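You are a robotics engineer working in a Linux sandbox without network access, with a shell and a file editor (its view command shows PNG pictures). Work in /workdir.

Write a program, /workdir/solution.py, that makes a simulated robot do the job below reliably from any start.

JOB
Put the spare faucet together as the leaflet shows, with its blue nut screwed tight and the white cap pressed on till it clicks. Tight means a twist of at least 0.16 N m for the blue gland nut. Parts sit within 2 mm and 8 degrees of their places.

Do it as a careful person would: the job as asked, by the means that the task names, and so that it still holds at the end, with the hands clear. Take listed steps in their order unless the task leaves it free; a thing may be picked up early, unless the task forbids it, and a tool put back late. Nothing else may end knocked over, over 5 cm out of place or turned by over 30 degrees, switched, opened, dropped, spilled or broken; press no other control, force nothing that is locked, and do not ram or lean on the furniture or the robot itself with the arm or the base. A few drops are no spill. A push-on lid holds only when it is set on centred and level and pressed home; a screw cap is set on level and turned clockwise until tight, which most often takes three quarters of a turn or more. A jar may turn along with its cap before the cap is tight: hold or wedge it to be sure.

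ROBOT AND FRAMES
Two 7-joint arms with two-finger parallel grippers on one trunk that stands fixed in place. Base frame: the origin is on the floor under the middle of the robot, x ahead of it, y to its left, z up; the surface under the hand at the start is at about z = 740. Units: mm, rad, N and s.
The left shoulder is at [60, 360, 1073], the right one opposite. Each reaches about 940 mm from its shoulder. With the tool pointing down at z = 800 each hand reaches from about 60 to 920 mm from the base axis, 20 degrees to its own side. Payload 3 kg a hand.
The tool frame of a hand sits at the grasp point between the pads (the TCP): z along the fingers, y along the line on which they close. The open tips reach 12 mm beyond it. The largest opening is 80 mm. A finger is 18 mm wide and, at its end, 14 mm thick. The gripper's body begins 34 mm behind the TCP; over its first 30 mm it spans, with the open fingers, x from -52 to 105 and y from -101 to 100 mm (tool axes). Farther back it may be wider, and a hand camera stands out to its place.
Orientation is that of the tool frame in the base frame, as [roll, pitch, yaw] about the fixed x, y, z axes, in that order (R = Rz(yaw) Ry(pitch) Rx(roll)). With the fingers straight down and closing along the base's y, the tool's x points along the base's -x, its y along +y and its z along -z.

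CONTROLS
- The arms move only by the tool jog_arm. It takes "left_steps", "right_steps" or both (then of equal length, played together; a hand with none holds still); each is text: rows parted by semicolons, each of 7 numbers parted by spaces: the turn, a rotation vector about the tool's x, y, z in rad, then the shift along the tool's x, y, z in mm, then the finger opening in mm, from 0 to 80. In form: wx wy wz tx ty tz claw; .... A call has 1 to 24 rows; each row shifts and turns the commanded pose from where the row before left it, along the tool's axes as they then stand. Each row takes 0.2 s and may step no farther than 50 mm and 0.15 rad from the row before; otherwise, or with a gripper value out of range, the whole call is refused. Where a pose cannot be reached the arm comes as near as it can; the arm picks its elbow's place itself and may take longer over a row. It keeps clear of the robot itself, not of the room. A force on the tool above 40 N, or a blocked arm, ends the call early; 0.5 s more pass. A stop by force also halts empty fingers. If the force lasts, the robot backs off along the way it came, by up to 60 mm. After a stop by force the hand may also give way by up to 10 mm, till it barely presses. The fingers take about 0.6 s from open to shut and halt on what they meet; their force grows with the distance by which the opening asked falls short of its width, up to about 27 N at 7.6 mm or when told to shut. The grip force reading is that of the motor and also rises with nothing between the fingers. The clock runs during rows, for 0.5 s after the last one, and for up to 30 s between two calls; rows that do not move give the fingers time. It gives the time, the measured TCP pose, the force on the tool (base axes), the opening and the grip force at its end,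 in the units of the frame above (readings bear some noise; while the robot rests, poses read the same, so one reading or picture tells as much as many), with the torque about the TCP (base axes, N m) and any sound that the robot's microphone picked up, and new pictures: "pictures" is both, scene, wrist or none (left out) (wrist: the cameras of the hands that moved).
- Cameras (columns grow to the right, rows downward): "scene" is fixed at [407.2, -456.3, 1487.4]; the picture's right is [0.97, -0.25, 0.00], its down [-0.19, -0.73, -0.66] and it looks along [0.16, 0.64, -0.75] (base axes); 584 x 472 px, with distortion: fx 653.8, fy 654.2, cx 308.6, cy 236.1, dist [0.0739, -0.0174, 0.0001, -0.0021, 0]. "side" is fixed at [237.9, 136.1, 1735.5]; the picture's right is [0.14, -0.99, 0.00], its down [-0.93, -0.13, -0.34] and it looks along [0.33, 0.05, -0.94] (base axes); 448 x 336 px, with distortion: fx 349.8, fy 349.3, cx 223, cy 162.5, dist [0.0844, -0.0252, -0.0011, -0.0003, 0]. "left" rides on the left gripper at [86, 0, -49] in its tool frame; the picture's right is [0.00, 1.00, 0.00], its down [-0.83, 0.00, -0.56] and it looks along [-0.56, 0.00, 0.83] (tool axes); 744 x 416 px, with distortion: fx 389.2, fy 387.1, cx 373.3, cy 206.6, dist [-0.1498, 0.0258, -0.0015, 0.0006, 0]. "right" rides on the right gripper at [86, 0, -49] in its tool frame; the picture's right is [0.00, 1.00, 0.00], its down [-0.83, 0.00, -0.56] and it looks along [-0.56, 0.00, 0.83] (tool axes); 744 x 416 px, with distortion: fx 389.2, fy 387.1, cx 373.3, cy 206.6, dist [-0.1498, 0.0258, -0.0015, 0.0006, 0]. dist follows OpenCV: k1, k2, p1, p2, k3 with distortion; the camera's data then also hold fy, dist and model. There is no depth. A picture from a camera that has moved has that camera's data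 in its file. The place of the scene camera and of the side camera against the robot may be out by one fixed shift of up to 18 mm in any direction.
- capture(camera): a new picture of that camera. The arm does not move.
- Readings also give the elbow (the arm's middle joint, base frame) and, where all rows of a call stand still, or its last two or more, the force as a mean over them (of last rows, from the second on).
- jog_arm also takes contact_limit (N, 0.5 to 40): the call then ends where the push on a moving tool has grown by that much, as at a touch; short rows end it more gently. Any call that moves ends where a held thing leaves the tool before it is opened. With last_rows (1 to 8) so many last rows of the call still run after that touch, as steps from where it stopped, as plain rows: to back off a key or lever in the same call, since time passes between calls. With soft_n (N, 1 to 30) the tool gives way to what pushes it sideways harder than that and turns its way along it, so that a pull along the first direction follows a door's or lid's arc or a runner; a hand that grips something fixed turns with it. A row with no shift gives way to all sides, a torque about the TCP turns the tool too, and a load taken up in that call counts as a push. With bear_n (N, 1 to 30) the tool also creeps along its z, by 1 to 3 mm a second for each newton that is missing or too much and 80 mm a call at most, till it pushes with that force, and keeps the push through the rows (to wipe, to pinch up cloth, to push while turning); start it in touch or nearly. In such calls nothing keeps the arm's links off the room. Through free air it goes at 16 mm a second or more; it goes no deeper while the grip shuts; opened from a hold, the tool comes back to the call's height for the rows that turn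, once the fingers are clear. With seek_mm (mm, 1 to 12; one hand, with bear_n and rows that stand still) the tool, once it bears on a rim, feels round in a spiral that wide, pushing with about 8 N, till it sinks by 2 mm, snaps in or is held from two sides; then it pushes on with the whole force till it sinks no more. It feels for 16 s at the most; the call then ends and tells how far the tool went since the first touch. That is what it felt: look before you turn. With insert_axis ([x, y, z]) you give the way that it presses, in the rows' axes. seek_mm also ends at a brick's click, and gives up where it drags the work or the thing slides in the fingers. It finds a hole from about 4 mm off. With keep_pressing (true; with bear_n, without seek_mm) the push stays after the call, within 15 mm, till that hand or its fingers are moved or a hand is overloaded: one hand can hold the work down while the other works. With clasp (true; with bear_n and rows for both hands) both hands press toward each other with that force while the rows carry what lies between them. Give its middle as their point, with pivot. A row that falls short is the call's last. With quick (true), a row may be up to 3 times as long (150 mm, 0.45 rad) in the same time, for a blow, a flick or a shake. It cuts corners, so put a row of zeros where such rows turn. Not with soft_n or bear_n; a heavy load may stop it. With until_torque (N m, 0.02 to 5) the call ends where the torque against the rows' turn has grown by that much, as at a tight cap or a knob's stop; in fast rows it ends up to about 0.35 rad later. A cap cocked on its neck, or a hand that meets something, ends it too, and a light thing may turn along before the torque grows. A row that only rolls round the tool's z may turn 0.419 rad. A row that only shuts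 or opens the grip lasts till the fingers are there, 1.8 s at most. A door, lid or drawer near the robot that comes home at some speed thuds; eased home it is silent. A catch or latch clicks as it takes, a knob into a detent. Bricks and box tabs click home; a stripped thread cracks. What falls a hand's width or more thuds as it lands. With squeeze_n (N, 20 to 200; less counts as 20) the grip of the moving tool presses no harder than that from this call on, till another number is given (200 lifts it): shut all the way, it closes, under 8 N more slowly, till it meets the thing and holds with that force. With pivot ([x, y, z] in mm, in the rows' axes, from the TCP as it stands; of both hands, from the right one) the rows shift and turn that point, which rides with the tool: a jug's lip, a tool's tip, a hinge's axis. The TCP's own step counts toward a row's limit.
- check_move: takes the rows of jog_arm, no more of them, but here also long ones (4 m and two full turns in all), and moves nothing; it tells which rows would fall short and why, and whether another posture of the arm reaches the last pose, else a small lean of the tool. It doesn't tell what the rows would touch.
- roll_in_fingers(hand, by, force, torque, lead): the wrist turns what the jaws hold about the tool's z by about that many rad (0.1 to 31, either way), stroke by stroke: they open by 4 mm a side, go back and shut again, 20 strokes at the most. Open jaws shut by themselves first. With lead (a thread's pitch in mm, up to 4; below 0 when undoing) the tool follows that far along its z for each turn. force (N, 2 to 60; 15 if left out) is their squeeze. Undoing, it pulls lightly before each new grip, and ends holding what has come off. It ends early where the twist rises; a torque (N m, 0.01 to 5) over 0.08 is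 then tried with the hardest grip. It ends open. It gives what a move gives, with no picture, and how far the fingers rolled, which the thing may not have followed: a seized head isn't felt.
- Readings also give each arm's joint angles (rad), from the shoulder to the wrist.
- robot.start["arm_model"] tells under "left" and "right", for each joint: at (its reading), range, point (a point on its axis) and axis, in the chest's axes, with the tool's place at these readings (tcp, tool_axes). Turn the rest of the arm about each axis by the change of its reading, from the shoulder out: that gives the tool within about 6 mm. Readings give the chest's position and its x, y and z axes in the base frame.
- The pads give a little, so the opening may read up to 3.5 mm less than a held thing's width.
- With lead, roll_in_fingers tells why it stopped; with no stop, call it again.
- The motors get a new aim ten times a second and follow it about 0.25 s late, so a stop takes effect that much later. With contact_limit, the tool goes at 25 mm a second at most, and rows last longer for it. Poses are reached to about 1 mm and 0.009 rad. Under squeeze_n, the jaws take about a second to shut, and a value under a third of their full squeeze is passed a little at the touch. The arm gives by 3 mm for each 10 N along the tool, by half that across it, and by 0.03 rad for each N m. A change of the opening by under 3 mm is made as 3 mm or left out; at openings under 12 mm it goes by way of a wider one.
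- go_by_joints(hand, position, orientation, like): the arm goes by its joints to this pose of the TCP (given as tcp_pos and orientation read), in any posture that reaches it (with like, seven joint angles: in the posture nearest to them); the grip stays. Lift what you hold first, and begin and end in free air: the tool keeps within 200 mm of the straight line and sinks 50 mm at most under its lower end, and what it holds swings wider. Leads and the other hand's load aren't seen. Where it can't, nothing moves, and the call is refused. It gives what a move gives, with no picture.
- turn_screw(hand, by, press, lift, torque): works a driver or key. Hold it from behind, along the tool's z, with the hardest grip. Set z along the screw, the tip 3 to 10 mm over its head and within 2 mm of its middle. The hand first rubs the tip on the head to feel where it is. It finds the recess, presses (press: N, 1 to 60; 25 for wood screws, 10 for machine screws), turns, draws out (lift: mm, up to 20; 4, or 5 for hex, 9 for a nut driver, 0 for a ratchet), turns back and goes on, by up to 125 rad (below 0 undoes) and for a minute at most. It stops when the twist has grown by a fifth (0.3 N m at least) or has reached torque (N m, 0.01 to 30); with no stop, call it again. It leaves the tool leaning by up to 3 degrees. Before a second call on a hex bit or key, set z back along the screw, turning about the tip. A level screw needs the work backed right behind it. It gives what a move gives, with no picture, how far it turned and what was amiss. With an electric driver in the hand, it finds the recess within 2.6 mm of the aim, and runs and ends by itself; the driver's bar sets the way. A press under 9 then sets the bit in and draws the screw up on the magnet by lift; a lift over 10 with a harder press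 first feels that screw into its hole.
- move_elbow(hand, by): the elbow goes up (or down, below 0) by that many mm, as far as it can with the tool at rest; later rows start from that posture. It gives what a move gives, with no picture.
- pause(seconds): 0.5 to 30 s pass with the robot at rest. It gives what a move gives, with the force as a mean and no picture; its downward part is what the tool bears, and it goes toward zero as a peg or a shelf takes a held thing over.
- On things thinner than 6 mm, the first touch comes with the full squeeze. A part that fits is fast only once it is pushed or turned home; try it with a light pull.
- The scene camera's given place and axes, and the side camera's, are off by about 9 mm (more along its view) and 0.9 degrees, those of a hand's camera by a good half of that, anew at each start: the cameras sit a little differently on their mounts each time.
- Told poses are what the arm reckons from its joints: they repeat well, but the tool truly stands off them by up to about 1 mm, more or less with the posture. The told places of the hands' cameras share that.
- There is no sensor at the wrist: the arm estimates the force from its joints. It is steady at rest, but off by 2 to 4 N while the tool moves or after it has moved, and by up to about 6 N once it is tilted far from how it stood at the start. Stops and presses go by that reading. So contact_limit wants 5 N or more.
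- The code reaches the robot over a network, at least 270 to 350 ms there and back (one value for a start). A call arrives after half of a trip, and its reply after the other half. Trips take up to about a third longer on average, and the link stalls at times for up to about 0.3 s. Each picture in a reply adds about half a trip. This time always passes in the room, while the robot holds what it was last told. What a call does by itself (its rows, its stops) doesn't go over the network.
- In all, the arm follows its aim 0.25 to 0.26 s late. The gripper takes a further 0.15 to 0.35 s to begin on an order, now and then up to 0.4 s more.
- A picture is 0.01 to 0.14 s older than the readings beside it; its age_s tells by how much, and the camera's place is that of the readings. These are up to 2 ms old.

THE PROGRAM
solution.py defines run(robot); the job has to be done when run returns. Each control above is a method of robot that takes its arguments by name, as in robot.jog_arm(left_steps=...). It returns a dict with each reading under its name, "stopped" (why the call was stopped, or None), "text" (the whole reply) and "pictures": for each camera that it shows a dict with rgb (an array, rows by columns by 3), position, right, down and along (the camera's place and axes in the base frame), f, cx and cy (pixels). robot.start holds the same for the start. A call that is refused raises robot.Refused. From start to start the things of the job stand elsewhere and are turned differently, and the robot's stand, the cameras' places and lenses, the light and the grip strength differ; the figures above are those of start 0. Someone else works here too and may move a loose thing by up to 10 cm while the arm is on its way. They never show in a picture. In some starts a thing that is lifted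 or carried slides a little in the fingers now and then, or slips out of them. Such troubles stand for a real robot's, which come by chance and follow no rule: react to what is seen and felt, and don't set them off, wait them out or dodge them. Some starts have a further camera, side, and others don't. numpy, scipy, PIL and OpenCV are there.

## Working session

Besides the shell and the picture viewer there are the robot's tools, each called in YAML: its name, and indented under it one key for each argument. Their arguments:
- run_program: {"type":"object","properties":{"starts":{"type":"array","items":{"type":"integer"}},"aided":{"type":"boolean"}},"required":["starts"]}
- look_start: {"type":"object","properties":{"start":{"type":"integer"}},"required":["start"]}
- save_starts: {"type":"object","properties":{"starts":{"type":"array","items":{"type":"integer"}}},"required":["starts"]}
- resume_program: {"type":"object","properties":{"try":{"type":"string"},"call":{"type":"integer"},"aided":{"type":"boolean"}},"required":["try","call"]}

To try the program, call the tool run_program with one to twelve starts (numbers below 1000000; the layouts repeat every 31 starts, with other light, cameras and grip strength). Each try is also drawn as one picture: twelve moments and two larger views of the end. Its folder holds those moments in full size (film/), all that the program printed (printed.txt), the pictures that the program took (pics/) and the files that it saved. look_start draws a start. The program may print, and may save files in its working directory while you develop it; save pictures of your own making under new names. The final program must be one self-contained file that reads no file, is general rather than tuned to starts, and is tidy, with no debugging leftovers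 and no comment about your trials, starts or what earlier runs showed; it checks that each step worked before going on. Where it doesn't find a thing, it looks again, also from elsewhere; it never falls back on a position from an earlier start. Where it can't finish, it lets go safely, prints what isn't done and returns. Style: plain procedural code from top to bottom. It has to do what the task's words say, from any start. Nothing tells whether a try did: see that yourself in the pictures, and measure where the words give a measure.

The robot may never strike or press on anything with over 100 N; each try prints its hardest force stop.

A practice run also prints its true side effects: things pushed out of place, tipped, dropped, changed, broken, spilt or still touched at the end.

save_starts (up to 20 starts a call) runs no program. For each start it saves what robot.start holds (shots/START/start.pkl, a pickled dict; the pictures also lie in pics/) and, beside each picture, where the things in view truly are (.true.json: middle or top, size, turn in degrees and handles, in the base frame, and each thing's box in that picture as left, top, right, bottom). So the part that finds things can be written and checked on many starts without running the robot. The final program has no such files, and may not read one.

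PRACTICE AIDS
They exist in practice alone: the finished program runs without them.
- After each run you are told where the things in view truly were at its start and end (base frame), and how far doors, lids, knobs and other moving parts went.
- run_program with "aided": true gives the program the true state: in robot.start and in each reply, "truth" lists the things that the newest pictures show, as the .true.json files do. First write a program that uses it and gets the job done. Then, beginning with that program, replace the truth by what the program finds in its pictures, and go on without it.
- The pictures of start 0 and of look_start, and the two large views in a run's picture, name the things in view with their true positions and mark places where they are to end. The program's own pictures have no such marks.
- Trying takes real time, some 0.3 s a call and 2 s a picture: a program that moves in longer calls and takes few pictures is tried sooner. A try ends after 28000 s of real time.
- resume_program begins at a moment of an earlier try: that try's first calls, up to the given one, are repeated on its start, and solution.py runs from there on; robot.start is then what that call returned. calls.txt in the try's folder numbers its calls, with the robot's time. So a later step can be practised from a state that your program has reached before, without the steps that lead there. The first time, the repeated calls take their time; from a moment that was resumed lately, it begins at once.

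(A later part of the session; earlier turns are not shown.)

```bash
cd /workdir; cat dev/src/c_see.py
```

```text
# ---------------------------------------------------------------- pictures

def tones_of(soft, hand):
    """Log brightness, red and blue of each pixel against the wood, made good where the picture is overexposed."""
    red, green, blue = np.moveaxis(np.log(soft + 6), -1, 0)
    tones = np.dstack([green, red - green, blue - green])
    clipped = np.moveaxis(soft > 248, -1, 0)
    if 'wood' not in world[hand]:
        warm = np.abs(red - blue - np.percentile(red - blue, 80)) < 0.25
        world[hand]['wood'] = np.r_[np.median(green[warm]), np.median(tones[warm & ~clipped[0], 1:], axis=0)]
    tones -= world[hand]['wood'].astype(np.float32)
    glare = clipped[1] & (tones[..., 0] + tones[..., 2] < 0.42)
    tones[glare, 2] = np.minimum(tones[glare, 2], 0)
    tones[clipped[0], 1] = np.maximum(tones[clipped[0], 1], -0.5 * tones[clipped[0], 2])
    tones[..., 0] += np.clip((soft[..., 2] - 235) / 20, 0, 1) * np.maximum(0, 0.5 - tones[..., 0])
    return tones


def shoot(hand):
    shot = world['robot'].capture(camera=hand)['pictures'][hand]
    u, _, vt = np.linalg.svd(np.column_stack([shot['right'], shot['down'], shot['along']]))
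    soft = cv2.GaussianBlur(shot['rgb'].astype(np.float32), (0, 0), 0.7)
    cam = dict(told=(np.array(shot['position'], float), u @ vt), soft=soft, tones=tones_of(soft, hand),
               matrix=np.array([[shot['f'], 0, shot['cx']], [0, shot['fy'], shot['cy']], [0, 0, 1]]),
               dist=np.array(shot['dist'], float), stance=[world[hand][key] for key in ('p', 'yaw', 'lean')])
    return mounted(cam, world[hand]['mount'])


def mounted(cam, mount):
    """The camera with its told place corrected by a shift and a turn on its mount."""
    position, axes = cam['told']
    return dict(cam, position=position + axes @ mount[:3], axes=axes @ Rotation.from_rotvec(mount[3:6]).as_matrix())


def project(cam, points):
    q = (np.asarray(points, float) - cam['position']) @ cam['axes']
    x, y = np.moveaxis(q[..., :2] / np.maximum(q[..., 2:], 1e-3), -1, 0)
    k1, k2, p1, p2, k3 = cam['dist']
    r2 = np.minimum(x * x + y * y, 4.0)
    k = 1 + r2 * (k1 + r2 * (k2 + r2 * k3))
    bent = np.stack([x * k + 2 * p1 * x * y + p2 * (r2 + 2 * x * x),
                     y * k + 2 * p2 * x * y + p1 * (r2 + 2 * y * y)], -1)
    return bent * cam['matrix'].diagonal()[:2] + cam['matrix'][:2, 2]


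def on_level(cam, pixels, z):
    """Where the rays of these pixels meet the height z."""
    flat = cv2.undistortPointsIter(np.asarray(pixels, float).reshape(-1, 1, 2), cam['matrix'], cam['dist'],
                                   None, None, (3, 30, 1e-8)).reshape(-1, 2)
    rays = np.c_[flat, np.ones(len(flat))] @ cam['axes'].T
    return cam['position'] + rays * ((z - cam['position'][2]) / rays[:, 2:])


def sample(image, pixels):
    where = np.clip(pixels, -1e4, 1e4).astype(np.float32).reshape(len(pixels), -1, 2)
    values = cv2.remap(image.astype(np.float32, copy=False), where, None, cv2.INTER_LINEAR)
    return values.reshape(pixels.shape[:-1] + image.shape[2:])


def level_grid(corner, size, cell, z):
    x, y = np.meshgrid(*(corner[k] + cell * np.arange(size[k]) for k in (0, 1)), indexing='ij')
    return np.stack([x, y, np.full(x.shape, float(z))], -1)


def colour_masks(tones):
    red, blue = tones[..., 1], tones[..., 2]
    return {'grey': (blue - red > 0.25) & (blue - red <= 1.0), 'blue': blue - red > 1.0,
            'red': (red > 0.35) & (blue > -0.3), 'brass': (blue < -0.33) & (red > 0.03)}


def not_wood(tones):
    return np.any(list(colour_masks(tones).values()), axis=0)


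def eye(hand):
    """Where the hand's camera is in the tool frame."""
    return CAMERA + np.column_stack([(0, 1, 0), np.cross(SIGHT, (0, 1, 0)), SIGHT]) @ world[hand]['mount'][:3]


def view_pose(target, far, yaw, lean):
    """The pose from which the left camera has the target in the middle of its picture."""
    return np.asarray(target, float) - frame(yaw, lean) @ (eye('left') + far * SIGHT), yaw, lean


def arc(radius, z, middle, half, count=40):
    """Points of a level circle about the origin, and their outward directions."""
    angles = np.radians(middle + np.linspace(-half, half, count))
    out = np.c_[np.cos(angles), np.sin(angles), np.zeros(count)]
    return radius * out + (0, 0, z), out


def heading(cam, p):
    x, y = (p - cam['position'])[:2]
    return np.degrees(np.arctan2(y, x))


def long_axis(points):
    x, y = np.linalg.eigh(np.cov(points[:, :2].T))[1][:, 1]
    return np.degrees(np.arctan2(y, x))


def find_edges(cam, points, out, image, mix, span):
    """Search across a model's edge for the steepest rise of the mixed channels.

    Returns the pixels found, the directions of the search and a weight for each.
    """
    pixels = project(cam, points)
    along = project(cam, points + 0.1 * np.cross((0, 0, 1), out)) - pixels
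    along /= np.linalg.norm(along, axis=1, keepdims=True)
    across = along[:, ::-1] * (1, -1)
    across *= np.sign(np.sum(across * (project(cam, points + 0.1 * out) - pixels), axis=1, keepdims=True))
    steps = np.arange(-span - 2, span + 2.01, 0.5)
    line = pixels[:, None] + across[:, None] * steps[:, None]
    profile = sum(sample(image, line + k * along[:, None]) for k in (-1, 0, 1)) / 3
    profile = np.sum(profile * np.reshape(mix, (-1, 1, 3)), axis=2)
    slope = (profile[:, 3:] - profile[:, :-3]) / 1.5
    best, row = 1 + np.argmax(slope[:, 1:-1], axis=1), np.arange(len(points))
    before, peak, after = (slope[row, best + k] for k in (-1, 0, 1))
    bend = np.minimum(before - 2 * peak + after, -1e-6)
    offset = steps[best] + 0.75 + np.clip(0.25 * (before - after) / bend, -0.5, 0.5)
    inside = np.all((pixels > span + 3) & (pixels < np.array(image.shape[1::-1]) - span - 4), axis=1)
    good = inside & (peak >= np.maximum(before, after)) & (peak > 0.025)
    return pixels + across * offset[:, None], across, np.where(good, np.minimum(peak / 0.1, 1), 0)


def misfit(cam, points, edges):
    pixels, across, weight = edges
    return weight * np.sum((project(cam, points) - pixels) * across, axis=1)


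def fit_edges(cam, pose, outline, spans):
    """Fit a pose (x, y, z, yaw) at its height to a picture. outline(cam, pose) gives the edges to go by."""
    pose = np.array(pose, float)
    for span in spans:
        points, out, image, mix = outline(cam, pose)
        edges = find_edges(cam, placed(points, pose), out @ spin(pose[3]).T, image, mix, span)
        free = [0, 1, 3] if np.abs(points[:, :2]).max() > 30 else [0, 1]
        change = np.eye(4)[free]
        fit = least_squares(lambda d: np.r_[misfit(cam, placed(points, pose + d @ change), edges), 0.05 * d],
                            np.zeros(len(free)), loss='cauchy', f_scale=0.5)
        pose += fit.x @ change
    close = np.abs(misfit(cam, placed(points, pose), edges)) < edges[2]
    return dict(pose=pose, cam=cam, points=points @ spin(pose[3]).T, edges=edges, quality=np.mean(close * edges[2]))


def placed(points, pose):
    return points @ spin(pose[3]).T + pose[:3]


def solve_mount(sights):
    """The camera's mount, and the place of the one thing that all these fits show."""
    last = sights[-1]['pose']

    def errors(x):
        seen = [misfit(mounted(s['cam'], x), s['points'] + (*x[6:], last[2]), s['edges']) for s in sights]
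        return np.concatenate(seen + [x[:3] / (3.2, 3.2, 7.5), x[3:6] / 0.0053])

    x = least_squares(errors, np.r_[np.zeros(6), last[:2]], loss='soft_l1', f_scale=0.5,
                      x_scale=[1, 1, 1, 0.01, 0.01, 0.01, 1, 1]).x
    return x[:6], np.r_[x[6:], last[2:]], np.mean(np.abs(errors(x)))


def calibrate(hand, pose, find):
    """Look at one thing from several sides, which gives both its pose and the camera's mount.

    find(cam, pose) fits the thing to a picture. Returns its pose and the pictures.
    """
    ahead, sights = bearing(hand, pose) / 2, []
    for offset, turn in [((0, 0, 170), 0), ((0, 0, 110), 0), ((-20, -50, 80), 0), ((0, 0, 70), -75), ((0, 0, 70), 75),
                         ((0, 50, 60), 0), ((0, 0, 45), 0)]:
        travel(hand, drawn_in(hand, pose[:3] + offset, ahead + turn, 0), ahead + turn, 0)
        sight = find(shoot(hand), pose)
        if sight['quality'] > 0.35:
            sights.append(sight)
            mount, pose, error = solve_mount(sights)
            world[hand]['mount'] = mount
    if len(sights) < 5 or error > 1.0:
        world[hand]['mount'] = np.zeros(6)
        raise Trouble(f'the looks of the {hand} camera do not agree')
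    world[hand]['calibrated'] = True
    return pose, [mounted(sight['cam'], mount) for sight in sights]


# ---------------------------------------------------------------- the faucet

def on_axis(height):
    """The point on the bore's axis that high over the rim."""
    return world['bore'] + (0, 0, height)


def ring_kernel(inner, outer):
    radius = np.hypot(*np.mgrid[-22:23, -22:23])
    ring = np.clip(radius - inner + 0.5, 0, 1) * np.clip(outer - radius + 0.5, 0, 1)
    return (ring / ring.sum()).astype(np.float32)


def spot_bore(cam):
    """The likeliest place of an orange ring with a dark inside at the rim's height, and its score."""
    grid = level_grid((520, -120), (400, 480), 1.0, RIM)
    tones = sample(cam['tones'], project(cam, grid))
    orange = colour_masks(tones)['brass'].astype(np.float32)
    slope = np.array(np.gradient(cv2.GaussianBlur(tones[..., 0], (0, 0), 0.7)))
    slope /= np.hypot(*slope) + 0.04
    out = np.mgrid[-22:23, -22:23] / (np.hypot(*np.mgrid[-22:23, -22:23]) + 1e-6)
    edge = sum(cv2.filter2D(slope[k], -1, (ring_kernel(14.8, 16.6) * out[k]).astype(np.float32)) for k in (0, 1))
    score = edge * cv2.filter2D(orange, -1, ring_kernel(13, 17.5)) ** 2
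    best = np.unravel_index(score.argmax(), score.shape)
    return score[best], grid[best]


def rim_outline(cam, pose):
    """The rim's far outer edge, by its colour, and its near inner edge, by its brightness."""
    away = heading(cam, pose[:3])
    (far, far_out), (near, near_out) = arc(17.05, 0, away, 75), arc(15.5, 0, away + 180, 75)
    mix = np.repeat([[-0.01, 0, 0.01], [0.01, 0.007, 0]], 40, axis=0)
    return np.vstack([far, near]), np.vstack([far_out, near_out]), cam['soft'], mix


def slide_outline(cam, pose, outline, span):
    """The pose within span of this one at which the outline lies on the most edges."""
    points, out, image, mix = outline(cam, pose)
    points, out = placed(points, pose), out @ spin(pose[3]).T
    count = int(4 * span) + 1
    shifts = level_grid((-span, -span), (count, count), 0.5, 0).reshape(-1, 1, 3)
    outer, inner = (sample(image, project(cam, points + shifts + side * out)) for side in (0.6, -0.6))
    score = np.tanh(np.sum((outer - inner) * mix, axis=2) / 0.1).mean(axis=1)
    return pose + np.r_[shifts[score.argmax(), 0], 0]


def measure_bore(cam, pose):
    return fit_edges(cam, slide_outline(cam, pose, rim_outline, 14), rim_outline, (4, 2.5, 2))


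def direction_of(cams, colour, radius, height):
    """The direction and the width of the widest thing that sticks out from the bore's axis in this colour."""
    points = arc(radius, height, 0, 179.5, 360)[0] + world['bore']
    there = np.mean([colour_masks(sample(cam['tones'], project(cam, points)))[colour] for cam in cams], axis=0) > 0.8
    runs = ndimage.label(ndimage.binary_closing(np.tile(there, 3), iterations=2))[0]
    widest = np.flatnonzero(runs == 1 + np.argmax(np.bincount(runs, minlength=2)[1:]))
    return wrap(np.sum(widest - 179.5) / max(len(widest), 1)), np.radians(len(widest)) * radius


def on_faucet(points):
    return placed(np.asarray(points), (*world['bore'][:2], TABLE, world['spout'] + 180))


def near_plate(p, margin):
    q = (p[:2] - world['bore'][:2]) @ spin(world['spout'] + 180)[:2, :2]
    return np.all((q > PLATE[0, :2] - margin) & (q < PLATE[1, :2] + margin))


def faucet_pieces(margin=0.0):
    ball = np.vstack([arc(np.cos(up), np.sin(up), 0, 171, 20)[0] for up in np.radians([-65, -30, 0, 30, 65])])
    return [on_faucet(ball * (radius + margin) + (x, 0, z)) for x, z, radius in FAUCET]


def faucet_points():
    plate = level_grid(PLATE[0], (27, 25), 5.0, PLATE[1, 2]).reshape(-1, 3)
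    return np.vstack(faucet_pieces() + [on_faucet(plate)])


def under_faucet():
    """Points round the space under the faucet, from where nothing can go straight up."""
    return on_faucet(np.vstack([arc(radius, z, 0, 171, 20)[0] + (x, 0, 0)
                                for x, top, radius in FAUCET for z in np.arange(5, top, 9)]))


def map_obstacles(cams):
    """Points on all that stands on the table besides the loose parts.

    What hides the wood is taken to rise away from the robot as steeply as the leaflet's stand.
    """
    grid = level_grid(MAP_CORNER, MAP_SIZE, CELL, TABLE)
    bare, hidden = np.zeros((2, *MAP_SIZE), bool)
    for cam in cams:
        pixels = project(cam, grid)
        seen = sample(~fingers_in(cam), pixels) > 0.9
        covered = sample(not_wood(cam['tones']), pixels) > 0.5
        bare |= seen & ~covered
        hidden |= seen & covered
    x, y, _ = np.moveaxis((grid - world['bore']) @ spin(world['spout'] + 180), -1, 0)
    hidden &= ~bare & ~((x > -110) & (x < 120) & (np.abs(y) < 62))
    for name, part in world['parts'].items():
        for point in part_points(name, part)[::7]:
            hidden &= np.hypot(*np.moveaxis(grid[..., :2] - point[:2], -1, 0)) > 15
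    hidden = ndimage.binary_opening(ndimage.binary_closing(hidden, iterations=2), iterations=2)
    depth = np.zeros(MAP_SIZE)
    for row in range(1, MAP_SIZE[0]):
        depth[row] = (depth[row - 1] + CELL) * hidden[row]
    height = np.where(hidden, np.clip(1.75 * depth, 25, 330), 0)
    height[:, np.sum(hidden, axis=0) * CELL > 400] = 330
    lowest = ndimage.minimum_filter(height, 3)
    points = [grid[(height >= z) & (lowest < z)] + (0, 0, z) for z in np.arange(5, 331, 10)]
    world['fixed'] = np.vstack(points + [faucet_points()])
    world['bare'] = bare


def fingers_in(cam):
    """Where the picture shows the hand's own open fingers."""
    rows, columns = np.mgrid[:cam['tones'].shape[0], :cam['tones'].shape[1]]
    side = np.abs(columns - cam['matrix'][0, 2])
    return (rows > 0.72 * len(rows) + np.maximum(0, side - 250) * 0.5) & (side > 105)


# ---------------------------------------------------------------- the loose parts

def handle_edge(side, z, first, last):
    x = np.linspace(first, last, 20)
    return np.c_[x, side * np.interp(x, *HANDLE[:2]), np.full(20, z)]


def part_pieces(name, tipped):
    """The part as convex pieces, each given by points on its edges. Tipped by 90, it lies along x."""
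    pieces = [np.vstack([arc(radius, z, 0, 180, 37)[0] for z in ends]) for radius, *ends in PARTS[name]['drums']]
    if name == 'lever':
        ends = (0, HANDLE[2] + RIBS * (tipped == 90))
        pieces.append(np.vstack([handle_edge(side, z, 0, HANDLE[0][-1]) for side in (-1, 1) for z in ends]))
    if tipped == 90:
        middle, angles = LYING.get(name, ((0, 0, pieces[0][:, 2].mean()), (0, 90)))
        pieces = [Rotation.from_euler('xy', angles, degrees=True).apply(piece - middle) for piece in pieces]
        lowest = np.vstack(pieces)[:, 2].min()
        pieces = [piece - (0, 0, lowest) for piece in pieces]
    return pieces


def part_points(name, part):
    return placed(np.vstack(part_pieces(name, part['tipped'])), part['pose'])


def silhouette(cam, pieces, corner, shape):
    mask = np.zeros(shape, np.uint8)
    for piece in pieces:
        piece = piece[(piece - cam['position']) @ cam['axes'][:, 2] > 5]
        if not len(piece):
            continue
        hull = cv2.convexHull((project(cam, piece) - corner).astype(np.float32))
        cv2.fillConvexPoly(mask, np.round(hull * 16).astype(np.int32), 1, shift=4)
    return mask > 0


def match_blob(cam, name, tipped, blob, corner, hidden):
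    """Put the part where what would be seen of it covers the blob best; the score is their overlap."""
    pixels = np.argwhere(blob)[:, ::-1] + corner
    middle = pixels.mean(axis=0)
    pieces, yaws = part_pieces(name, tipped), [0.0]
    if name == 'strainer':                # its polished sides mirror the wood
        pieces = [pieces[0][pieces[0][:, 2] > 21] if tipped == 90 else pieces[0] * (1, 1, 0.3) + (0, 0, 8.4)]
    if name == 'seat ring':               # the wood outshines its edge
        blob = ndimage.binary_dilation(blob, np.ones((3, 3)))
    if name == 'lever':
        yaws = long_axis(on_level(cam, pixels[::3], TABLE + 6)) + np.array([0, 180])
    elif tipped == 90 and name == world['fallen']:
        yaws = range(0, 360 if name == 'spindle' else 180, 4)
    elif tipped == 90:
        yaws = world['parts'][name]['pose'][3:]
    place = on_level(cam, middle, TABLE + 10)[0]
    pose, matches = np.r_[place[:2], TABLE + PLATE[1, 2] * near_plate(place, 0), 0], []
    for yaw in yaws:
        pose = np.r_[pose[:3], yaw]
        for _ in range(2 if tipped == 90 and matches else 4):
            whole = silhouette(cam, [placed(piece, pose) for piece in pieces], corner, blob.shape)
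            mask = whole & ~hidden
            if not mask.any():
                break
            ends = on_level(cam, [middle, np.argwhere(mask)[:, ::-1].mean(axis=0) + corner], TABLE + 8)
            pose[:2] += (ends[0] - ends[1])[:2]
        score = np.sum(mask & blob) / (np.sum(mask | blob) + 0.3 * np.sum(whole & hidden))
        matches.append(dict(name=name, score=score, pose=pose, tipped=tipped))
    return max(matches, key=lambda match: match['score'])


def candidates(colour, place):
    """The loose parts that a blob at this place may be, each with the way it is tipped."""
    for name in world['todo']:
        known = world['parts'].get(name, dict(pose=place, tipped=0))
        if PARTS[name]['colour'] == colour and np.linalg.norm(known['pose'][:2] - place[:2]) < 130:
            for tipped in (0, 90) if name == world['fallen'] else [known['tipped']]:
                yield name, tipped


def changes(cam, first):
    """Where the picture differs from an earlier one that was taken from the same pose."""
    pixels = np.indices(cam['tones'].shape[1::-1]).T
    before = sample(first['tones'], project(first, on_level(cam, pixels, TABLE + 5)).reshape(pixels.shape))
    before += np.median(cam['tones'] - before, axis=(0, 1))
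    low, high = (extreme(before, np.ones((3, 3))) for extreme in (cv2.erode, cv2.dilate))
    return (np.maximum(low - cam['tones'], cam['tones'] - high).max(axis=2) > 0.1) & ~fingers_in(cam)


def spot_parts(cam, first=None):
    """The best match for each blob that has wood around it or, failing that, is new against the first picture."""
    found, other = [], not_wood(cam['tones'])
    faucet, plate = (silhouette(cam, pieces, (0, 0), other.shape) for pieces in
                     (faucet_pieces(4), [on_faucet(list(itertools.product(*(PLATE + [[-3], [3]]).T)))]))
    new, masks = changes(cam, first) if first else True, colour_masks(cam['tones'])
    masks['grey'] &= ~ndimage.binary_dilation(ndimage.binary_opening(masks['blue'], iterations=2), iterations=4)
    for colour, mask in masks.items():
        hidden = faucet | plate if colour == 'grey' and not first else faucet
        mask = ndimage.binary_fill_holes(ndimage.binary_closing(mask & new & ~hidden, iterations=2))
        mask = ndimage.binary_opening(mask & ~hidden)
        labels, _ = ndimage.label(mask)
        for label, box in enumerate(ndimage.find_objects(labels), 1):
            if any(s.start < 4 or s.stop > size - 4 for s, size in zip(box, mask.shape)):
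                continue
            box = tuple(slice(max(0, s.start - 40), s.stop + 40) for s in box)
            blob, corner = labels[box] == label, np.array([box[1].start, box[0].start])
            middle = np.argwhere(blob)[:, ::-1].mean(axis=0) + corner
            place = on_level(cam, middle, TABLE + 8)[0]
            scale = ((place - cam['position']) @ cam['axes'][:, 2]) / cam['matrix'][0, 0]
            area = blob.sum() * scale ** 2
            around = ndimage.binary_dilation(blob, iterations=7) & ~ndimage.binary_dilation(blob, iterations=3)
            wood = around & ~other[box]
            apart = wood.sum() > 0.6 * np.sum(around & ~faucet[box] & ~plate[box])
            if not (150 < area < 3500 and (apart or first) and np.linalg.norm(place - world['bore']) < 480):
                continue
            matches = [match_blob(cam, name, tipped, blob, corner, hidden[box])
                       for name, tipped in candidates(colour, place) if name == world['fallen'] or not first]
            light = cam['tones'][box][..., 0]
            for match in matches if colour == 'grey' and not first else []:
                odd = np.percentile(light[blob], 75) - np.percentile(light[wood], 75) - PARTS[match['name']]['tone'][0]
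                match['score'] -= 2 * max(0, abs(odd) - (0.45 if match['tipped'] else 0.25))
            for match in matches if colour != 'brass' and np.any(around & faucet[box]) else []:
                match['score'] -= 0.2 * (match['tipped'] == 90)       # half hidden, it only seems to lie on its side
            found += sorted(matches, key=lambda match: match['score'])[-1:]
    return found


def top_outline(name):
    """The edges of the part that stand out against the table: the far side of its top, and the handle."""
    def outline(cam, pose):
        radius, _, top = PARTS[name]['drums'][0]
        away = heading(cam, pose[:3]) - pose[3]
        points, out = arc(radius, top, away, 75)
        if name == 'spindle':
            keep = np.abs(np.linspace(-75, 75, len(points))) > 32
            points, out = points[keep], out[keep]
        if name == 'lever':
            near, near_out = arc(radius, 0.5, away + 180, 70)
            points, out = np.vstack([points, near]), np.vstack([out, near_out])
            points, out = points[out[:, 0] < 0.3], out[out[:, 0] < 0.3]
            aside = (cam['position'] - pose[:3]) @ spin(pose[3])[:, 1]
            for side in (-1, 1):
                points = np.vstack([points, handle_edge(side, 0.5 if side * aside > 7 else HANDLE[2], 22, 56)])
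                out = np.vstack([out, [(0, side, 0)] * 20])
        tone = np.array(PARTS[name]['tone'])
        mix = tone * (0.15, 1, 1)
        return points, out, cam['tones'], -mix / (mix @ tone)
    return outline


def disc_windows(cam, foot, percent):
    """The direction in which a disc's two windows lie; they make up the darkest percent of its middle."""
    grid = level_grid((-11, -11), (89, 89), 0.25, 11)
    grid = grid[np.hypot(grid[..., 0], grid[..., 1]) < 11]
    light = sample(cam['tones'], project(cam, grid + foot))[:, 0]
    return long_axis(grid[light <= np.percentile(light, percent)])


def measure_part(cam, name, guesses):
    """The exact pose of a part that stands close to the camera, near one of these poses."""
    outline = top_outline(name)
    sights = [fit_edges(cam, slide_outline(cam, pose, outline, 5), outline, (4, 2.5, 2)) for pose in guesses]
    sight = max(sights, key=lambda sight: sight['quality'])
    if name == 'disc':
        sight['pose'][3] = disc_windows(cam, sight['pose'][:3], 17)
    return sight


def upside_down(cam, name, pose):
    """Upside down, the lever is smooth where its ribs should be, and the others show holes or a hollow."""
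    first, last, limit = FACES[name]
    top, yaw = (HANDLE[2], pose[3]) if name == 'lever' else (PARTS[name]['drums'][0][2], heading(cam, pose[:3]))
    strip = placed(level_grid((first, -3), (int(4 * (last - first)) + 1, 25), 0.25, top), np.r_[pose[:3], yaw])
    light = ndimage.gaussian_filter1d(sample(np.log(cam['soft'].sum(axis=2) + 18), project(cam, strip)), 6, axis=1)
    rough = np.std(light - ndimage.gaussian_filter1d(light, 6, axis=0)) > limit
    return rough != (name == 'lever')


def same_place(one, other):
    return np.linalg.norm(one['pose'][:2] - other['pose'][:2]) < 18


def note_parts(cams):
    """Keep the best sighting of each loose part, with one part to a place, and return these by name."""
    best = {}
    for match in sorted((match for cam in cams for match in spot_parts(cam)), key=lambda match: -match['score']):
        if match['score'] > 0.6 and not any(same_place(match, other) for other in best.values()):
            best.setdefault(match['name'], match)
    for name, part in best.items():
        if part['tipped'] == 90 and name != 'spindle':        # its outline is the same from both ends
            before = world['parts'].get(name, part)['pose'][3]
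            part['pose'][3] = before + wrap(part['pose'][3] - before, 180)
        world['parts'][name] = part
    return best


def survey(shift, turn):
    """Pictures of the whole work area from the left hand."""
    cams, world['left']['opening'] = [], 80
    for x, y, lean in [(740, 20, -4), (760, 330, -10), (520, 330, -18), (520, -60, -16)]:
        target = (x + shift[0], y + shift[1], TABLE)
        p, yaw, lean = view_pose(target, 400, 0.7 * bearing('left', target) + turn, lean)
        travel('left', drawn_in('left', p, yaw, lean), yaw, lean)
        cams.append(shoot('left'))
    unwind('left')
    return cams
```

```bash
cd /workdir; cat dev/src/a_head.py; cat dev/src/e_steps.py
```

```text
"""Put the spare faucet together in the leaflet's order.

The left hand surveys the table, calibrates its camera on the faucet's bore and fits the parts
one by one. A part that it cannot take as it must go in is first moved to a free spot.
Lengths are in mm and angles in degrees, in the base frame unless said otherwise.
"""
import contextlib
import itertools

import cv2
import numpy as np
from scipy import ndimage
from scipy.optimize import least_squares
from scipy.spatial.distance import cdist
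from scipy.spatial.transform import Rotation

TABLE = 740.0
RIM = TABLE + 105.0          # top of the faucet's bore
CARRY = RIM + 80.0           # height of the TCP on the way
TIP = 12.5                   # the fingertips reach this far beyond the TCP
WRIST = 207.0                # from the TCP back to the wrist
WRIST_OFFSET = 88.0          # from there sideways to the end of the forearm
ARM = 710.0                  # from the shoulder to the end of the forearm, not quite stretched
SHOULDER = {'left': np.array([60.0, 360.0, 1073.0]), 'right': np.array([60.0, -360.0, 1073.0])}
SIDE = {'left': 1, 'right': -1}           # the arms mirror each other
PARK = {'left': (600, 370, 1020), 'right': (360, -540, 1060)}
CAMERA = np.array([86.0, 0.0, -49.0])     # in the tool frame
SIGHT = np.array([-0.563, 0.0, 0.827])
# Boxes round half of the hand in the tool frame: its body in three steps, a plug, the camera, its strut, the wrist.
HAND = [[(-20, 0, -55), (20, 101, -34)], [(-26, 0, -80), (26, 101, -55)], [(-34, 0, -160), (34, 101, -80)],
        [(-52, 0, -82), (0, 20, -42)], [(72, 0, -80), (106, 22, -45)], [(0, 0, -95), (90, 12, -68)],
        [(-58, 0, -330), (58, 58, -110)]]
# Balls (x, height, radius) that make up the faucet from its nozzle to its stand, and its plate; the bore is at x = 0.
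FAUCET = [(-77, 38, 15), (-69, 55, 11.5), (-60, 67, 11.5), (-50, 72, 11.5), (-40, 74, 11.5), (-30, 75, 11.5),
          (0, 58, 23), (0, 76, 23), (0, 94, 23), (28, 80, 20), (55, 80, 20)]
PLATE = np.array([[-31, -60, 0], [100, 60, 5]])
STEEP = 20.0                 # a hand that leans more comes in aslant
SURVEYS = [((0, 0), 0), ((40, -70), 30), ((-50, 0), -35)]     # a shift and a turn for each round of looks
CELL, MAP_CORNER, MAP_SIZE = 5.0, np.array([330.0, -480.0]), (160, 240)

# In the leaflet's order. drums: (radius, from, to) over the part's foot; tone: log brightness,
# red and blue against the wood; tips: height of the fingertips over the foot in the grip;
# width: the opening then; seat: height of the foot against the rim when fitted.
PARTS = {
    'strainer': dict(colour='grey', tone=(0.0, -0.17, 0.3), drums=[(14, 0, 12.2)], tips=6, width=26.5, seat=-51),
    'seat ring': dict(colour='grey', tone=(-0.9, -0.16, 0.33), drums=[(14, 0, 9.8)], tips=5.5, width=26.5, seat=-39),
    'disc': dict(colour='grey', tone=(0.55, -0.17, 0.31), drums=[(14, 0, 11)], tips=5.5, width=26.5, seat=-28),
    'spindle': dict(colour='brass', tone=(-0.6, 0.26, -1.1), tips=21, width=11, seat=-17,
                    drums=[(14, 0, 7), (6, 7, 33), (4.6, 33, 45), (2.8, 45, 53)]),
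    'packing ring': dict(colour='red', tone=(-1.0, 0.8, 0.1), drums=[(14, 0, 10.2)], tips=5.5, width=26.5, seat=-9),
    'nut': dict(colour='blue', tone=(-0.65, -0.55, 1.27), drums=[(22.5, 0, 16.3)], tips=6, width=43.7, seat=-10),
    'lever': dict(colour='blue', tone=(-0.65, -0.55, 1.27), drums=[(11.5, 0, 11.5)], tips=2.5, width=22, seat=16),
    'cap': dict(colour='grey', tone=(0.55, -0.17, 0.31), drums=[(9, 0, 10), (7, 10, 11.5)], tips=4, width=17, seat=29),
}
# The lever's handle: distances from the hub's middle, the half widths there, and its height.
HANDLE = ((0, 62, 68.5), (6.4, 8, 4), 7.0)
RIBS = 2.0                   # what they add to that height
# The middle of a long part, and its turns about x and y when it lies on its side or on its edge.
LYING = {'spindle': ((0, 0, 26), (0, 103.5)), 'lever': ((28.5, 0, 4.5), (90, 3))}
# A strip (from, to) of the top face that tells which way up a part lies, and the roughness that parts the two ways.
FACES = {'strainer': (2, 9.5, 0.07), 'nut': (9, 21, 0.025), 'lever': (36, 60, 0.014), 'cap': (-6, 6, 0.045)}
SPINDLE_TOP = 36.0           # over the rim
FINGER = np.array([0.0, -22.0, TIP])      # the tip of one finger in the tool frame, at an opening of 30
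SQUARE = 7.0                 # the opening on the spindle's square

world = {}


class Trouble(Exception):
    """A step did not go as it should; it may be tried again."""


class Lost(Exception):
    """The job cannot be finished."""


# ---------------------------------------------------------------- fitting a part

def tcp_for(height, yaw):
    """The TCP that puts the held part's foot on the bore's axis, that high over the rim."""
    return on_axis(height) - frame(yaw, world['lean']) @ world['held']['offset']


def press(force, **options):
    """Push down with this force; returns how far the hand sank."""
    before = measured('left')[0][2]
    jog('left', [[0] * 6] * 6, bear_n=force, **options)
    adopt_pose('left')
    return before - world['left']['p'][2]


def press_cap():
    for force in (14, 20, 26):
        if 'snap' not in world['heard']:
            press(force)
    if 'snap' not in world['heard']:
        raise Trouble('it did not click')


def touch_top(height, yaw):
    """Bring the shut fingertips down on to what ends that high over the rim; returns where the TCP should then be."""
    hand, top = 'left', on_axis(height + TIP)
    world[hand]['opening'] = 0
    travel(hand, top + (0, 0, 14), yaw, world['lean'])
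    move(hand, top - (0, 0, 3), step=1.5, contact_limit=7)
    return top


def put_on(name):
    """Bring the held part down the bore's axis, as far as it goes or the fingers can follow it."""
    hand, part = 'left', PARTS[name]
    top = 0 if 'spindle' in world['todo'] else SPINDLE_TOP
    goal = -4 if name == 'nut' else max(part['seat'], 0.8 - part['tips'])
    yaw = fitting_yaw(name, world['held']['turned'])
    travel(hand, tcp_for(top + 12, yaw), yaw, world['lean'])
    move_exactly(hand, tcp_for(top + 2, yaw))
    aim = tcp_for(goal, yaw)
    move(hand, aim - (0, 0, 0 if goal > part['seat'] and name != 'nut' else 2), step=1.5, contact_limit=7)
    short = measured(hand)[0][2] - aim[2]
    for options in ({}, {'seek_mm': 3}, {'seek_mm': 3}):          # feeling round at the bottom would turn the disc
        if short > 2.5:
            short -= press(8, **options)
    if short > (2.5 if top == 0 and name != 'spindle' else 7):
        raise Trouble('it does not go in')
    if name == 'cap':
        press_cap()
    let_go()


def look_at_faucet(back, height, turn=0):
    """A picture from this far beside the bore's axis and this high over the rim, or the nearest in reach."""
    hand = 'left'
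    az = bearing(hand, world['bore'])
    for nearer, yaw in itertools.product(range(0, 200, 4), (turn, az + 45, az + 80)):
        p = on_axis(height) - spin(yaw) @ (back, 0, 0) - frame(yaw, 0) @ eye(hand) - spin(az) @ (nearer, 0, 0)
        if in_reach(hand, p, yaw, 0):
            travel(hand, p, yaw, 0)
            return shoot(hand)
    raise Trouble('the faucet is out of reach')


def lever_error():
    """How far the lever's handle points off the spout, or None if there is no handle."""
    direction, width = direction_of([look_at_faucet(90, 160)], 'blue', 52, PARTS['lever']['seat'] + 5)
    return wrap(direction - world['spout']) if 10 < width < 25 else None


def shows_top(cam, name):
    """Whether the picture of the faucet shows the part's top where it belongs."""
    part, away = PARTS[name], heading(cam, world['bore'])
    radius, _, top = part['drums'][0]
    if name == 'strainer':
        points = np.vstack([arc(r, 1.5, away, 80)[0] for r in (3, 5, 7)])
    else:
        points = arc(0.8 * radius, top, away + 180 * (part['seat'] > -15), 70)[0]
    tones = sample(cam['tones'], project(cam, points + on_axis(part['seat'])))
    rim = sample(cam['tones'], project(cam, arc(16.3, 0, away, 110)[0] + world['bore']))
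    light, grey = tones[:, 0] - np.median(rim[:, 0]), tones[:, 2] - tones[:, 1]
    matches = {'strainer': light + grey > -1.85, 'seat ring': grey - light > 1.4, 'disc': light + grey > -0.8}
    return np.mean(matches.get(name, colour_masks(tones)[part['colour']])) > 0.6


def finger_over_bore(height):
    """Bring one fingertip over the bore; returns the TCP that puts it on the axis, that high over the rim."""
    hand, yaw = 'left', bearing('left', world['bore']) + 20
    p = on_axis(height) - frame(yaw, world['lean']) @ FINGER
    world[hand]['opening'] = 30
    travel(hand, p + (0, 0, 25 - height), yaw, world['lean'])
    return p


def clear_mouth(name):
    """A part that has stuck in the bore's mouth goes back to the table or, if too deep to grip, is pushed on.

    Returns whether it may be in its place.
    """
    hand, lean = 'left', world['lean']
    cam = look_at_faucet(70, 100)
    wall = np.vstack([arc(15.5, -depth, heading(cam, world['bore']), 55)[0] for depth in (2, 5, 8)])
    if np.mean(colour_masks(sample(cam['tones'], project(cam, wall + world['bore'])))['brass']) > 0.8:
        return True
    world['parts'][name] = dict(pose=np.r_[on_axis(-14), 0], tipped=90, rough=True)
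    grip = dict(hand=hand, p=on_axis(over_tips(lean) + 1.5), yaw=0, lean=lean, opening=45)
    world[hand]['opening'] = grip['opening']
    travel(hand, grip['p'] + (0, 0, 25), 0, lean)
    try:
        grasp(name, grip)
    except Trouble:
        del world['parts'][name]
        move(hand, finger_over_bore(-16), step=1.5, contact_limit=18)
        return True
    set_down()
    return False


def seen_in_place(name):
    if name == 'lever':
        return lever_error() is not None
    deep = PARTS[name]['seat'] < -15
    if deep and name != 'spindle' and not clear_mouth(name):
        return False
    view = (30, 125) if deep else (60, 140)
    return any(shows_top(look_at_faucet(*view, turn), name) for turn in (0, -50))


def align_disc():
    """Turn the disc in the bore under one finger, until its windows lie across the spout."""
    hand = 'left'
    for allowed in (3, 3, 4, 5, 6):
        windows = disc_windows(look_at_faucet(30, 125), on_axis(PARTS['disc']['seat']), 9)
        error = wrap(windows - world['spout'] - 90, 180)
        if abs(error) < allowed:
            return
        lower(hand, finger_over_bore(PARTS['disc']['seat'] + 14))
        press(6)
        twist = world[hand]['axes'].T @ (0, 0, -np.radians(np.clip(1.2 * error, -40, 40)) / 6)
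        jog(hand, [[*twist, 0, 0, 0]] * 6, bear_n=6, pivot=FINGER.tolist())
        adopt_pose(hand)
    raise Trouble('its windows do not lie across the spout')


def seat_spindle():
    """Press the parts home through the spindle, whose height tells if they all lie flat."""
    hand, top = 'left', touch_top(SPINDLE_TOP, fitting_yaw('spindle', 0))
    for force in (12, 25):
        press(force)
        high = world[hand]['p'][2] - top[2]
        if high < 1.8:
            break
    move_exactly(hand, top + (0, 0, 14))
    if not -6 < high < 2.5:
        raise Trouble('the parts in the bore do not stack up to their height')
    set_fingers(hand, 24)
    square_spindle(top - (0, 0, 17))


def screw_nut():
    """Turn the nut down by quarter turns, until twice in a row it holds against more twist than is asked for."""
    hand, lean = 'left', world['lean']
    p, yaw = on_axis(over_tips(lean)), bearing(hand, world['bore']) + 45
    world[hand]['opening'] = 54
    travel(hand, p + (0, 0, 25), yaw, lean)
    lower(hand, p)
    held = 0
    for _ in range(20):
        move_exactly(hand, p, yaw, lean)
        set_fingers(hand, 0)
        stopped = move(hand, p - (0, 0, 1), yaw - 90, until_torque=0.3)
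        turned = yaw - world[hand]['yaw']
        world['screwed'] += turned
        held = held + 1 if stopped and turned < 35 else 0
        set_fingers(hand, 54)
        if held == 2:
            break
    if held < 2 or world['screwed'] < 800:
        raise Trouble('the nut did not run down and tighten')


def straighten_lever():
    """Shut the fingers on the handle over the spout until it points along it."""
    hand = 'left'
    for allowed in (3, 4, 6):
        error = lever_error()
        if error is None:
            break
        if abs(error) < allowed:
            return
        world[hand]['opening'] = 70
        p = on_axis(PARTS['lever']['seat'] - 2 + TIP) + 45 * spin(world['spout'])[:, 0]
        travel(hand, p + (0, 0, 25), wrap(world['spout'], 180), 0)
        lower(hand, p)
        set_fingers(hand, 14)
        set_fingers(hand, 40)
    raise Trouble('the lever does not point along the spout')


def finish_cap():
    """A cap that came out of the fingers on the lever has still to be pressed home."""
    if 'snap' not in world['heard']:
        touch_top(PARTS['cap']['seat'] + PARTS['cap']['drums'][-1][2], 0)
        press_cap()
    straighten_lever()


FINISH = {'disc': align_disc, 'spindle': seat_spindle, 'nut': screw_nut, 'lever': straighten_lever, 'cap': finish_cap}


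def recover():
    """Get the hands free and up after a step that failed. The part in question has to be found anew."""
    for name in world['todo'][:1]:
        world['parts'].pop(name, None)
    for hand in SHOULDER:
        opening = world['reply'][hand + '_opening']
        if 'held' not in world and opening > world[hand]['opening'] + 2:
            set_fingers(hand, opening + 10)
        if 'retreat' in world[hand]:
            move(hand, world[hand].pop('retreat'))
        rise(hand)
        unwind(hand)
    if 'held' in world:
        if world['reply'][world['held']['hand'] + '_opening'] > world['held']['width'] - 5:
            set_down()
        else:
            let_go()


def persist(task, step, tries):
    """Do the step with the first of these arguments, and with the next whenever it fails."""
    for count, arguments in enumerate(tries):
        try:
            if count:
                recover()
            return step(*arguments)
        except Trouble as trouble:
            print(f'{task}: {trouble}')
    raise Lost(f'{task} failed {len(tries)} times')


def fit(name):
    """Fetch the part and put it on, unless a try that was cut short has left it in its place."""
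    if name not in world['parts'] and world['brought'] == name and seen_in_place(name):
        return
    for _ in range(6):
        if take(name):
            break
        set_down()
    else:
        raise Trouble('it could not be brought to lie as needed')
    world.update(brought=name, heard='')
    put_on(name)
    if not seen_in_place(name):
        raise Trouble('it is not in its place')


def prepare(shift, turn):
    """Find the faucet, the parts and what is in the way."""
    cams = survey(shift, turn)
    rough = max((spot_bore(cam) for cam in cams), key=lambda spot: spot[0])[1]
    p, yaw, lean = view_pose(rough, 260, bearing('left', rough), 0)
    travel('left', drawn_in('left', p, yaw, lean), yaw, lean)
    bore, close = calibrate('left', np.r_[spot_bore(shoot('left'))[1], 0], measure_bore)
    world['bore'] = bore[:3]
    world['spout'], width = direction_of(close, 'brass', 45, -30)
    if not 8 < width < 50:
        raise Trouble('the spout was not seen')
    world['faucet'], world['under'] = np.vstack(faucet_pieces()), under_faucet()
    cams = [mounted(cam, world['left']['mount']) for cam in cams]
    world['first'] = cams + [cam for cam in close if cam['stance'][0][2] > RIM + 65]
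    note_parts(cams)
    map_obstacles(cams)
    aslant = bearing('left', bore) + 46
    world['lean'] = next((lean for lean in range(20) if in_reach('left', on_axis(CARRY - RIM), aslant, lean)), 20)


def withdraw():
    recover()
    for hand in ('right', 'left'):
        park(hand)


def run(robot):
    world.clear()
    world.update(robot=robot, reply=robot.start, parts={}, todo=list(PARTS), failed=[], fixed=np.zeros((0, 3)),
                 brought=None, fallen=None, screwed=0.0, heard='')
    for hand in SHOULDER:
        world[hand] = dict(opening=80.0, mount=np.zeros(6))
        adopt_pose(hand)
    try:
        persist('finding the faucet', prepare, SURVEYS)
        for name in PARTS:
            persist(f'fitting the {name}', fit, [[name]] * 14)
            if name in FINISH:
                persist(f'finishing the {name}', FINISH[name], [[]] * 3)
            world['todo'].remove(name)
            fitted = dict(pose=np.r_[on_axis(PARTS[name]['seat']), world['spout']], tipped=0)
            world['fixed'] = np.vstack([world['fixed'], part_points(name, fitted)[::2]])
    except (Lost, robot.Refused) as reason:
        print(f'Not done: {", ".join(world["todo"])} ({reason})')
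    try:
        persist('moving the hands clear', withdraw, [[]] * 3)
    except (Lost, robot.Refused) as reason:
        print(f'The hands are not clear ({reason})')
```

```bash
cd /workdir; cat dev/src/b_move.py; cat /tmp/q4.py
```

```text
# ---------------------------------------------------------------- moving

def spin(yaw):
    return Rotation.from_euler('z', yaw, degrees=True).as_matrix()


def frame(yaw, lean):
    """Tool axes with the fingers down; a positive lean points them away from the camera."""
    return spin(yaw) @ Rotation.from_euler('y', -lean, degrees=True).as_matrix() @ np.diag([-1.0, 1.0, -1.0])


def wrap(angle, period=360.0):
    return (angle + period / 2) % period - period / 2


def bearing(hand, p):
    x, y = np.asarray(p)[:2] - SHOULDER[hand][:2]
    return np.degrees(np.arctan2(y, x))


def distance(hand, p):
    return np.linalg.norm(np.asarray(p)[..., :2] - SHOULDER[hand][:2], axis=-1)


def wrist_at(p, yaw, lean):
    return np.asarray(p) - WRIST * frame(yaw, lean)[:, 2]


def in_reach(hand, p, yaw, lean):
    """Whether the arm gets there without stretching fully or running a wrist joint to its end."""
    fingers = frame(yaw, lean)[:, 2]
    wrist = p - WRIST * fingers
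    arm, az = wrist - SHOULDER[hand], bearing(hand, wrist)
    stretch = np.hypot(arm @ fingers, np.sqrt(arm @ arm - (arm @ fingers) ** 2) - WRIST_OFFSET)
    outward = np.degrees(np.arcsin(fingers @ spin(az)[:, 0]))
    wound = SIDE[hand] * (yaw - az)
    return stretch <= ARM and distance(hand, wrist) > 290 + 7 * max(0, outward) and -190 <= wound <= 108


def drawn_in(hand, p, yaw, lean):
    """The nearest place, higher or closer to the shoulder, that is in reach and clear of what stands on the table."""
    points, ways = obstacles(), itertools.product(range(0, 400, 5), range(0, 120, 20))
    for back, up in sorted(ways, key=lambda way: way[0] + 0.4 * way[1]):
        nearer = p + spin(bearing(hand, p)) @ (-back, 0, up)
        if in_reach(hand, nearer, yaw, lean) and clearance(points, nearer, yaw, lean, 80) > 15:
            return nearer
    raise Trouble('a place to look from is out of reach')


def measured(hand):
    reply = world['reply']
    axes = Rotation.from_euler('xyz', reply[hand + '_orientation']).as_matrix()
    return np.array(reply[hand + '_tcp_pos'], float), axes


def adopt_pose(hand):
    """Take the measured pose for the commanded one; the last joint tells how the wrist is wound."""
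    p, axes = measured(hand)
    wound = bearing(hand, p) + SIDE[hand] * np.degrees(world['reply'][hand + '_joint angles'][6])
    yaw = wound + wrap(np.degrees(np.arctan2(-axes[0, 1], axes[1, 1])) - wound)
    world[hand].update(p=p, axes=axes, yaw=yaw, lean=np.degrees(np.arcsin(-axes[2, 0])))


def jog(hand, rows, **options):
    """Play the rows and return why they were stopped, or None."""
    for first in range(0, len(rows), 24):
        text = '; '.join(' '.join(f'{v:.5f}' for v in [*row, world[hand]['opening']]) for row in rows[first:first + 24])
        world['reply'] = world['robot'].jog_arm(**{hand + '_steps': text}, **options)
        world['heard'] += world['reply'].get('heard') or ''
        if world['reply']['stopped']:
            return world['reply']['stopped']
    return None


def move(hand, p, yaw=None, lean=None, step=45.0, **limit):
    """Move straight. With a limit of force or torque, the result says whether that ended the move."""
    arm = world[hand]
    start = np.array([*arm['p'], arm['yaw'], arm['lean']])
    goal = np.array([*p, arm['yaw'] if yaw is None else yaw, arm['lean'] if lean is None else lean], float)
    way = goal - start
    count = max(np.linalg.norm(way[:3]) / step, np.linalg.norm(way[3:]) / 7.0, 0.5)
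    count = int(np.ceil(count if limit else 1.5 * count))
    rows, here, axes = [], arm['p'], arm['axes']
    for t in np.arange(1, count + 1) / count:
        pose = start + way * (t if limit else t * t * (3 - 2 * t))
        turned = frame(*pose[3:])
        rows.append([*Rotation.from_matrix(axes.T @ turned).as_rotvec(), *(axes.T @ (pose[:3] - here))])
        here, axes = pose[:3], turned
    stopped = jog(hand, rows, **limit)
    if not stopped:
        arm.update(p=goal[:3], axes=axes, yaw=goal[3], lean=goal[4])
        if not limit and np.linalg.norm(measured(hand)[0] - goal[:3]) > 15:
            adopt_pose(hand)
            raise Trouble('the arm fell short of its aim')
        return False
    if 'contact_limit' in limit and 'as much as was asked' in stopped:
        along = np.clip((measured(hand)[0] - start[:3]) @ way[:3] / (way[:3] @ way[:3]), 0, 1)
        arm['p'] = start[:3] + along * way[:3]
        return True
    adopt_pose(hand)
    if 'until_torque' in limit and ('torque' in stopped or 'twist' in stopped):
        return True
    raise Trouble(stopped)


def settle(hand):
    """Take out what error a move in free air has left."""
    arm = world[hand]
    p = arm['p']
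    for _ in range(3):
        here, axes = measured(hand)
        twisted = Rotation.from_matrix(axes.T @ arm['axes']).magnitude() > 0.012
        if np.linalg.norm((here - p) * (1, 1, 0.6)) < 0.6 and not twisted:
            return
        arm.update(p=here, axes=axes if twisted else arm['axes'])
        move(hand, p)
    if np.linalg.norm(measured(hand)[0] - p) > 6:
        adopt_pose(hand)
        raise Trouble('the arm does not get there')


def move_exactly(hand, p, yaw=None, lean=None):
    move(hand, p, yaw, lean)
    settle(hand)


def lower(hand, p):
    """Go down where nothing should be in the way."""
    free = world['reply'][hand + '_contact_force'][2]
    met = move(hand, p, step=5, contact_limit=9) or measured(hand)[0][2] > p[2] + 2.5
    if not met:
        settle(hand)
    if met or world['reply'][hand + '_contact_force'][2] > free + 9:
        raise Trouble('the hand met something on its way down')


def set_fingers(hand, opening):
    world[hand]['opening'] = float(np.clip(opening, 0, 80))
    jog(hand, [[0] * 6] * 2)
    return world['reply'][hand + '_opening']


def raise_elbow(hand):
    """The elbow drifts sideways as the hand moves, to where the forearm could meet a wall."""
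    arm = world[hand]
    out = SIDE[hand] * (world['reply'][hand + '_elbow'] - SHOULDER[hand])
    aside = out @ spin(bearing(hand, wrist_at(arm['p'], arm['yaw'], arm['lean'])))[:, 1]
    if abs(aside) > 55 or (aside > 20 and out[1] > 30):
        world['reply'] = world['robot'].move_elbow(hand=hand, by=100)


def glide(hand, p, yaw, lean):
    """Move straight with the elbow kept up; in stages near the shoulder, where it drifts fast."""
    arm = world[hand]
    start, goal = np.array([*arm['p'], arm['yaw'], arm['lean']]), np.array([*p, yaw, lean])
    near = min(distance(hand, wrist_at(pose[:3], *pose[3:])) for pose in (start, goal)) < 530
    stages = 1 + near * int(np.linalg.norm((goal - start) * (0.5, 0.5, 1, 1, 2)) / 55)
    for pose in np.linspace(start, goal, stages + 1)[1:]:
        raise_elbow(hand)
        move(hand, pose[:3], *pose[3:])
    raise_elbow(hand)


def rise(hand):
    arm = world[hand]
    if arm['p'][2] < CARRY - 1:
        glide(hand, (*arm['p'][:2], CARRY), arm['yaw'], arm['lean'])


def travel(hand, p, yaw, lean):
    """Go up, across and down, turning on the robot's side of the table if the way is tight."""
    if p is not PARK[hand]:
        park('right' if hand == 'left' else 'left')
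    rise(hand)
    arm = world[hand]
    start = np.array([*arm['p'], arm['yaw'], arm['lean']])
    goal = np.array([p[0], p[1], max(p[2], CARRY), yaw, lean])
    poses = start + np.linspace(0, 1, 15)[:, None] * (goal - start)
    room = [clearance(world['fixed'], pose[:3], *pose[3:], arm['opening']) for pose in poses]
    reached = all(in_reach(hand, pose[:3], *pose[3:]) for pose in poses[2:-2])
    if min(room) < min(room[0], room[-1], 25) - 3 or not reached:
        middle = np.r_[SHOULDER[hand][:2] + 560 * spin(bearing(hand, world.get('bore', p)))[:2, 0], CARRY + 20]
        glide(hand, middle, start[3], 0)
        glide(hand, middle, yaw, 0)
    glide(hand, goal[:3], yaw, lean)
    if p[2] < CARRY:
        glide(hand, p, yaw, lean)
    settle(hand)


def unwind(hand):
    """Go back to the first posture by the joints if the shoulder or the wrist has flipped; straight moves cannot."""
    robot = world['robot']
    position, orientation, joints = (robot.start[hand + key] for key in ('_tcp_pos', '_orientation', '_joint angles'))
    if np.abs(world['reply'][hand + '_joint angles'][:5:2]).max() > 1.8:
        with contextlib.suppress(robot.Refused):
            world['reply'] = robot.go_by_joints(hand=hand, position=position, orientation=orientation, like=joints)
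            adopt_pose(hand)


def park(hand):
    if np.linalg.norm(world[hand]['p'] - PARK[hand]) > 10:
        travel(hand, PARK[hand], bearing(hand, PARK[hand]), 0)


import pickle,numpy as np
T={'strainer':0,'seat ring':-.9,'disc':.55,'cap':.55}
for nm in('close','far'):
    O=[b for b in pickle.load(open(f'dev/grey_{nm}.pkl','rb')) if b['iou'][b['true']]>0.6]
    for t in('strainer','disc','cap','seat ring'):
        B=[b for b in O if b['true']==t]; print(nm,t,len(B),*[f"p{q}{np.round(np.percentile([b['blob'][j]-b['wood'][2] for b in B],[1,50,99]),2)}" for j,q in[(2,50),(4,75)]])
    for lab,f in [('p50',lambda b:b['blob'][2]-b['wood'][2]),('p57',lambda b:b['blob'][2:4].mean()-b['wood'][2]),('p65',lambda b:b['blob'][3]-b['wood'][2]),('p75',lambda b:b['blob'][4]-b['wood'][2])]:
        M={t:[] for t in T}; own={t:[] for t in T}
        for b in O:
            s={n:b['iou'][n]-2*max(0,abs(f(b)-T[n])-.25) for n in T}; o=s.pop(b['true']); M[b['true']].append(o-max(s.values())); own[b['true']].append(o)
        print('  ',lab,' '.join(f"{t[:4]}: wrong {np.sum(np.array(M[t])<0)} thin {np.sum(np.array(M[t])<.15)} low {np.sum(np.array(own[t])<.6)} |" for t in T))
```

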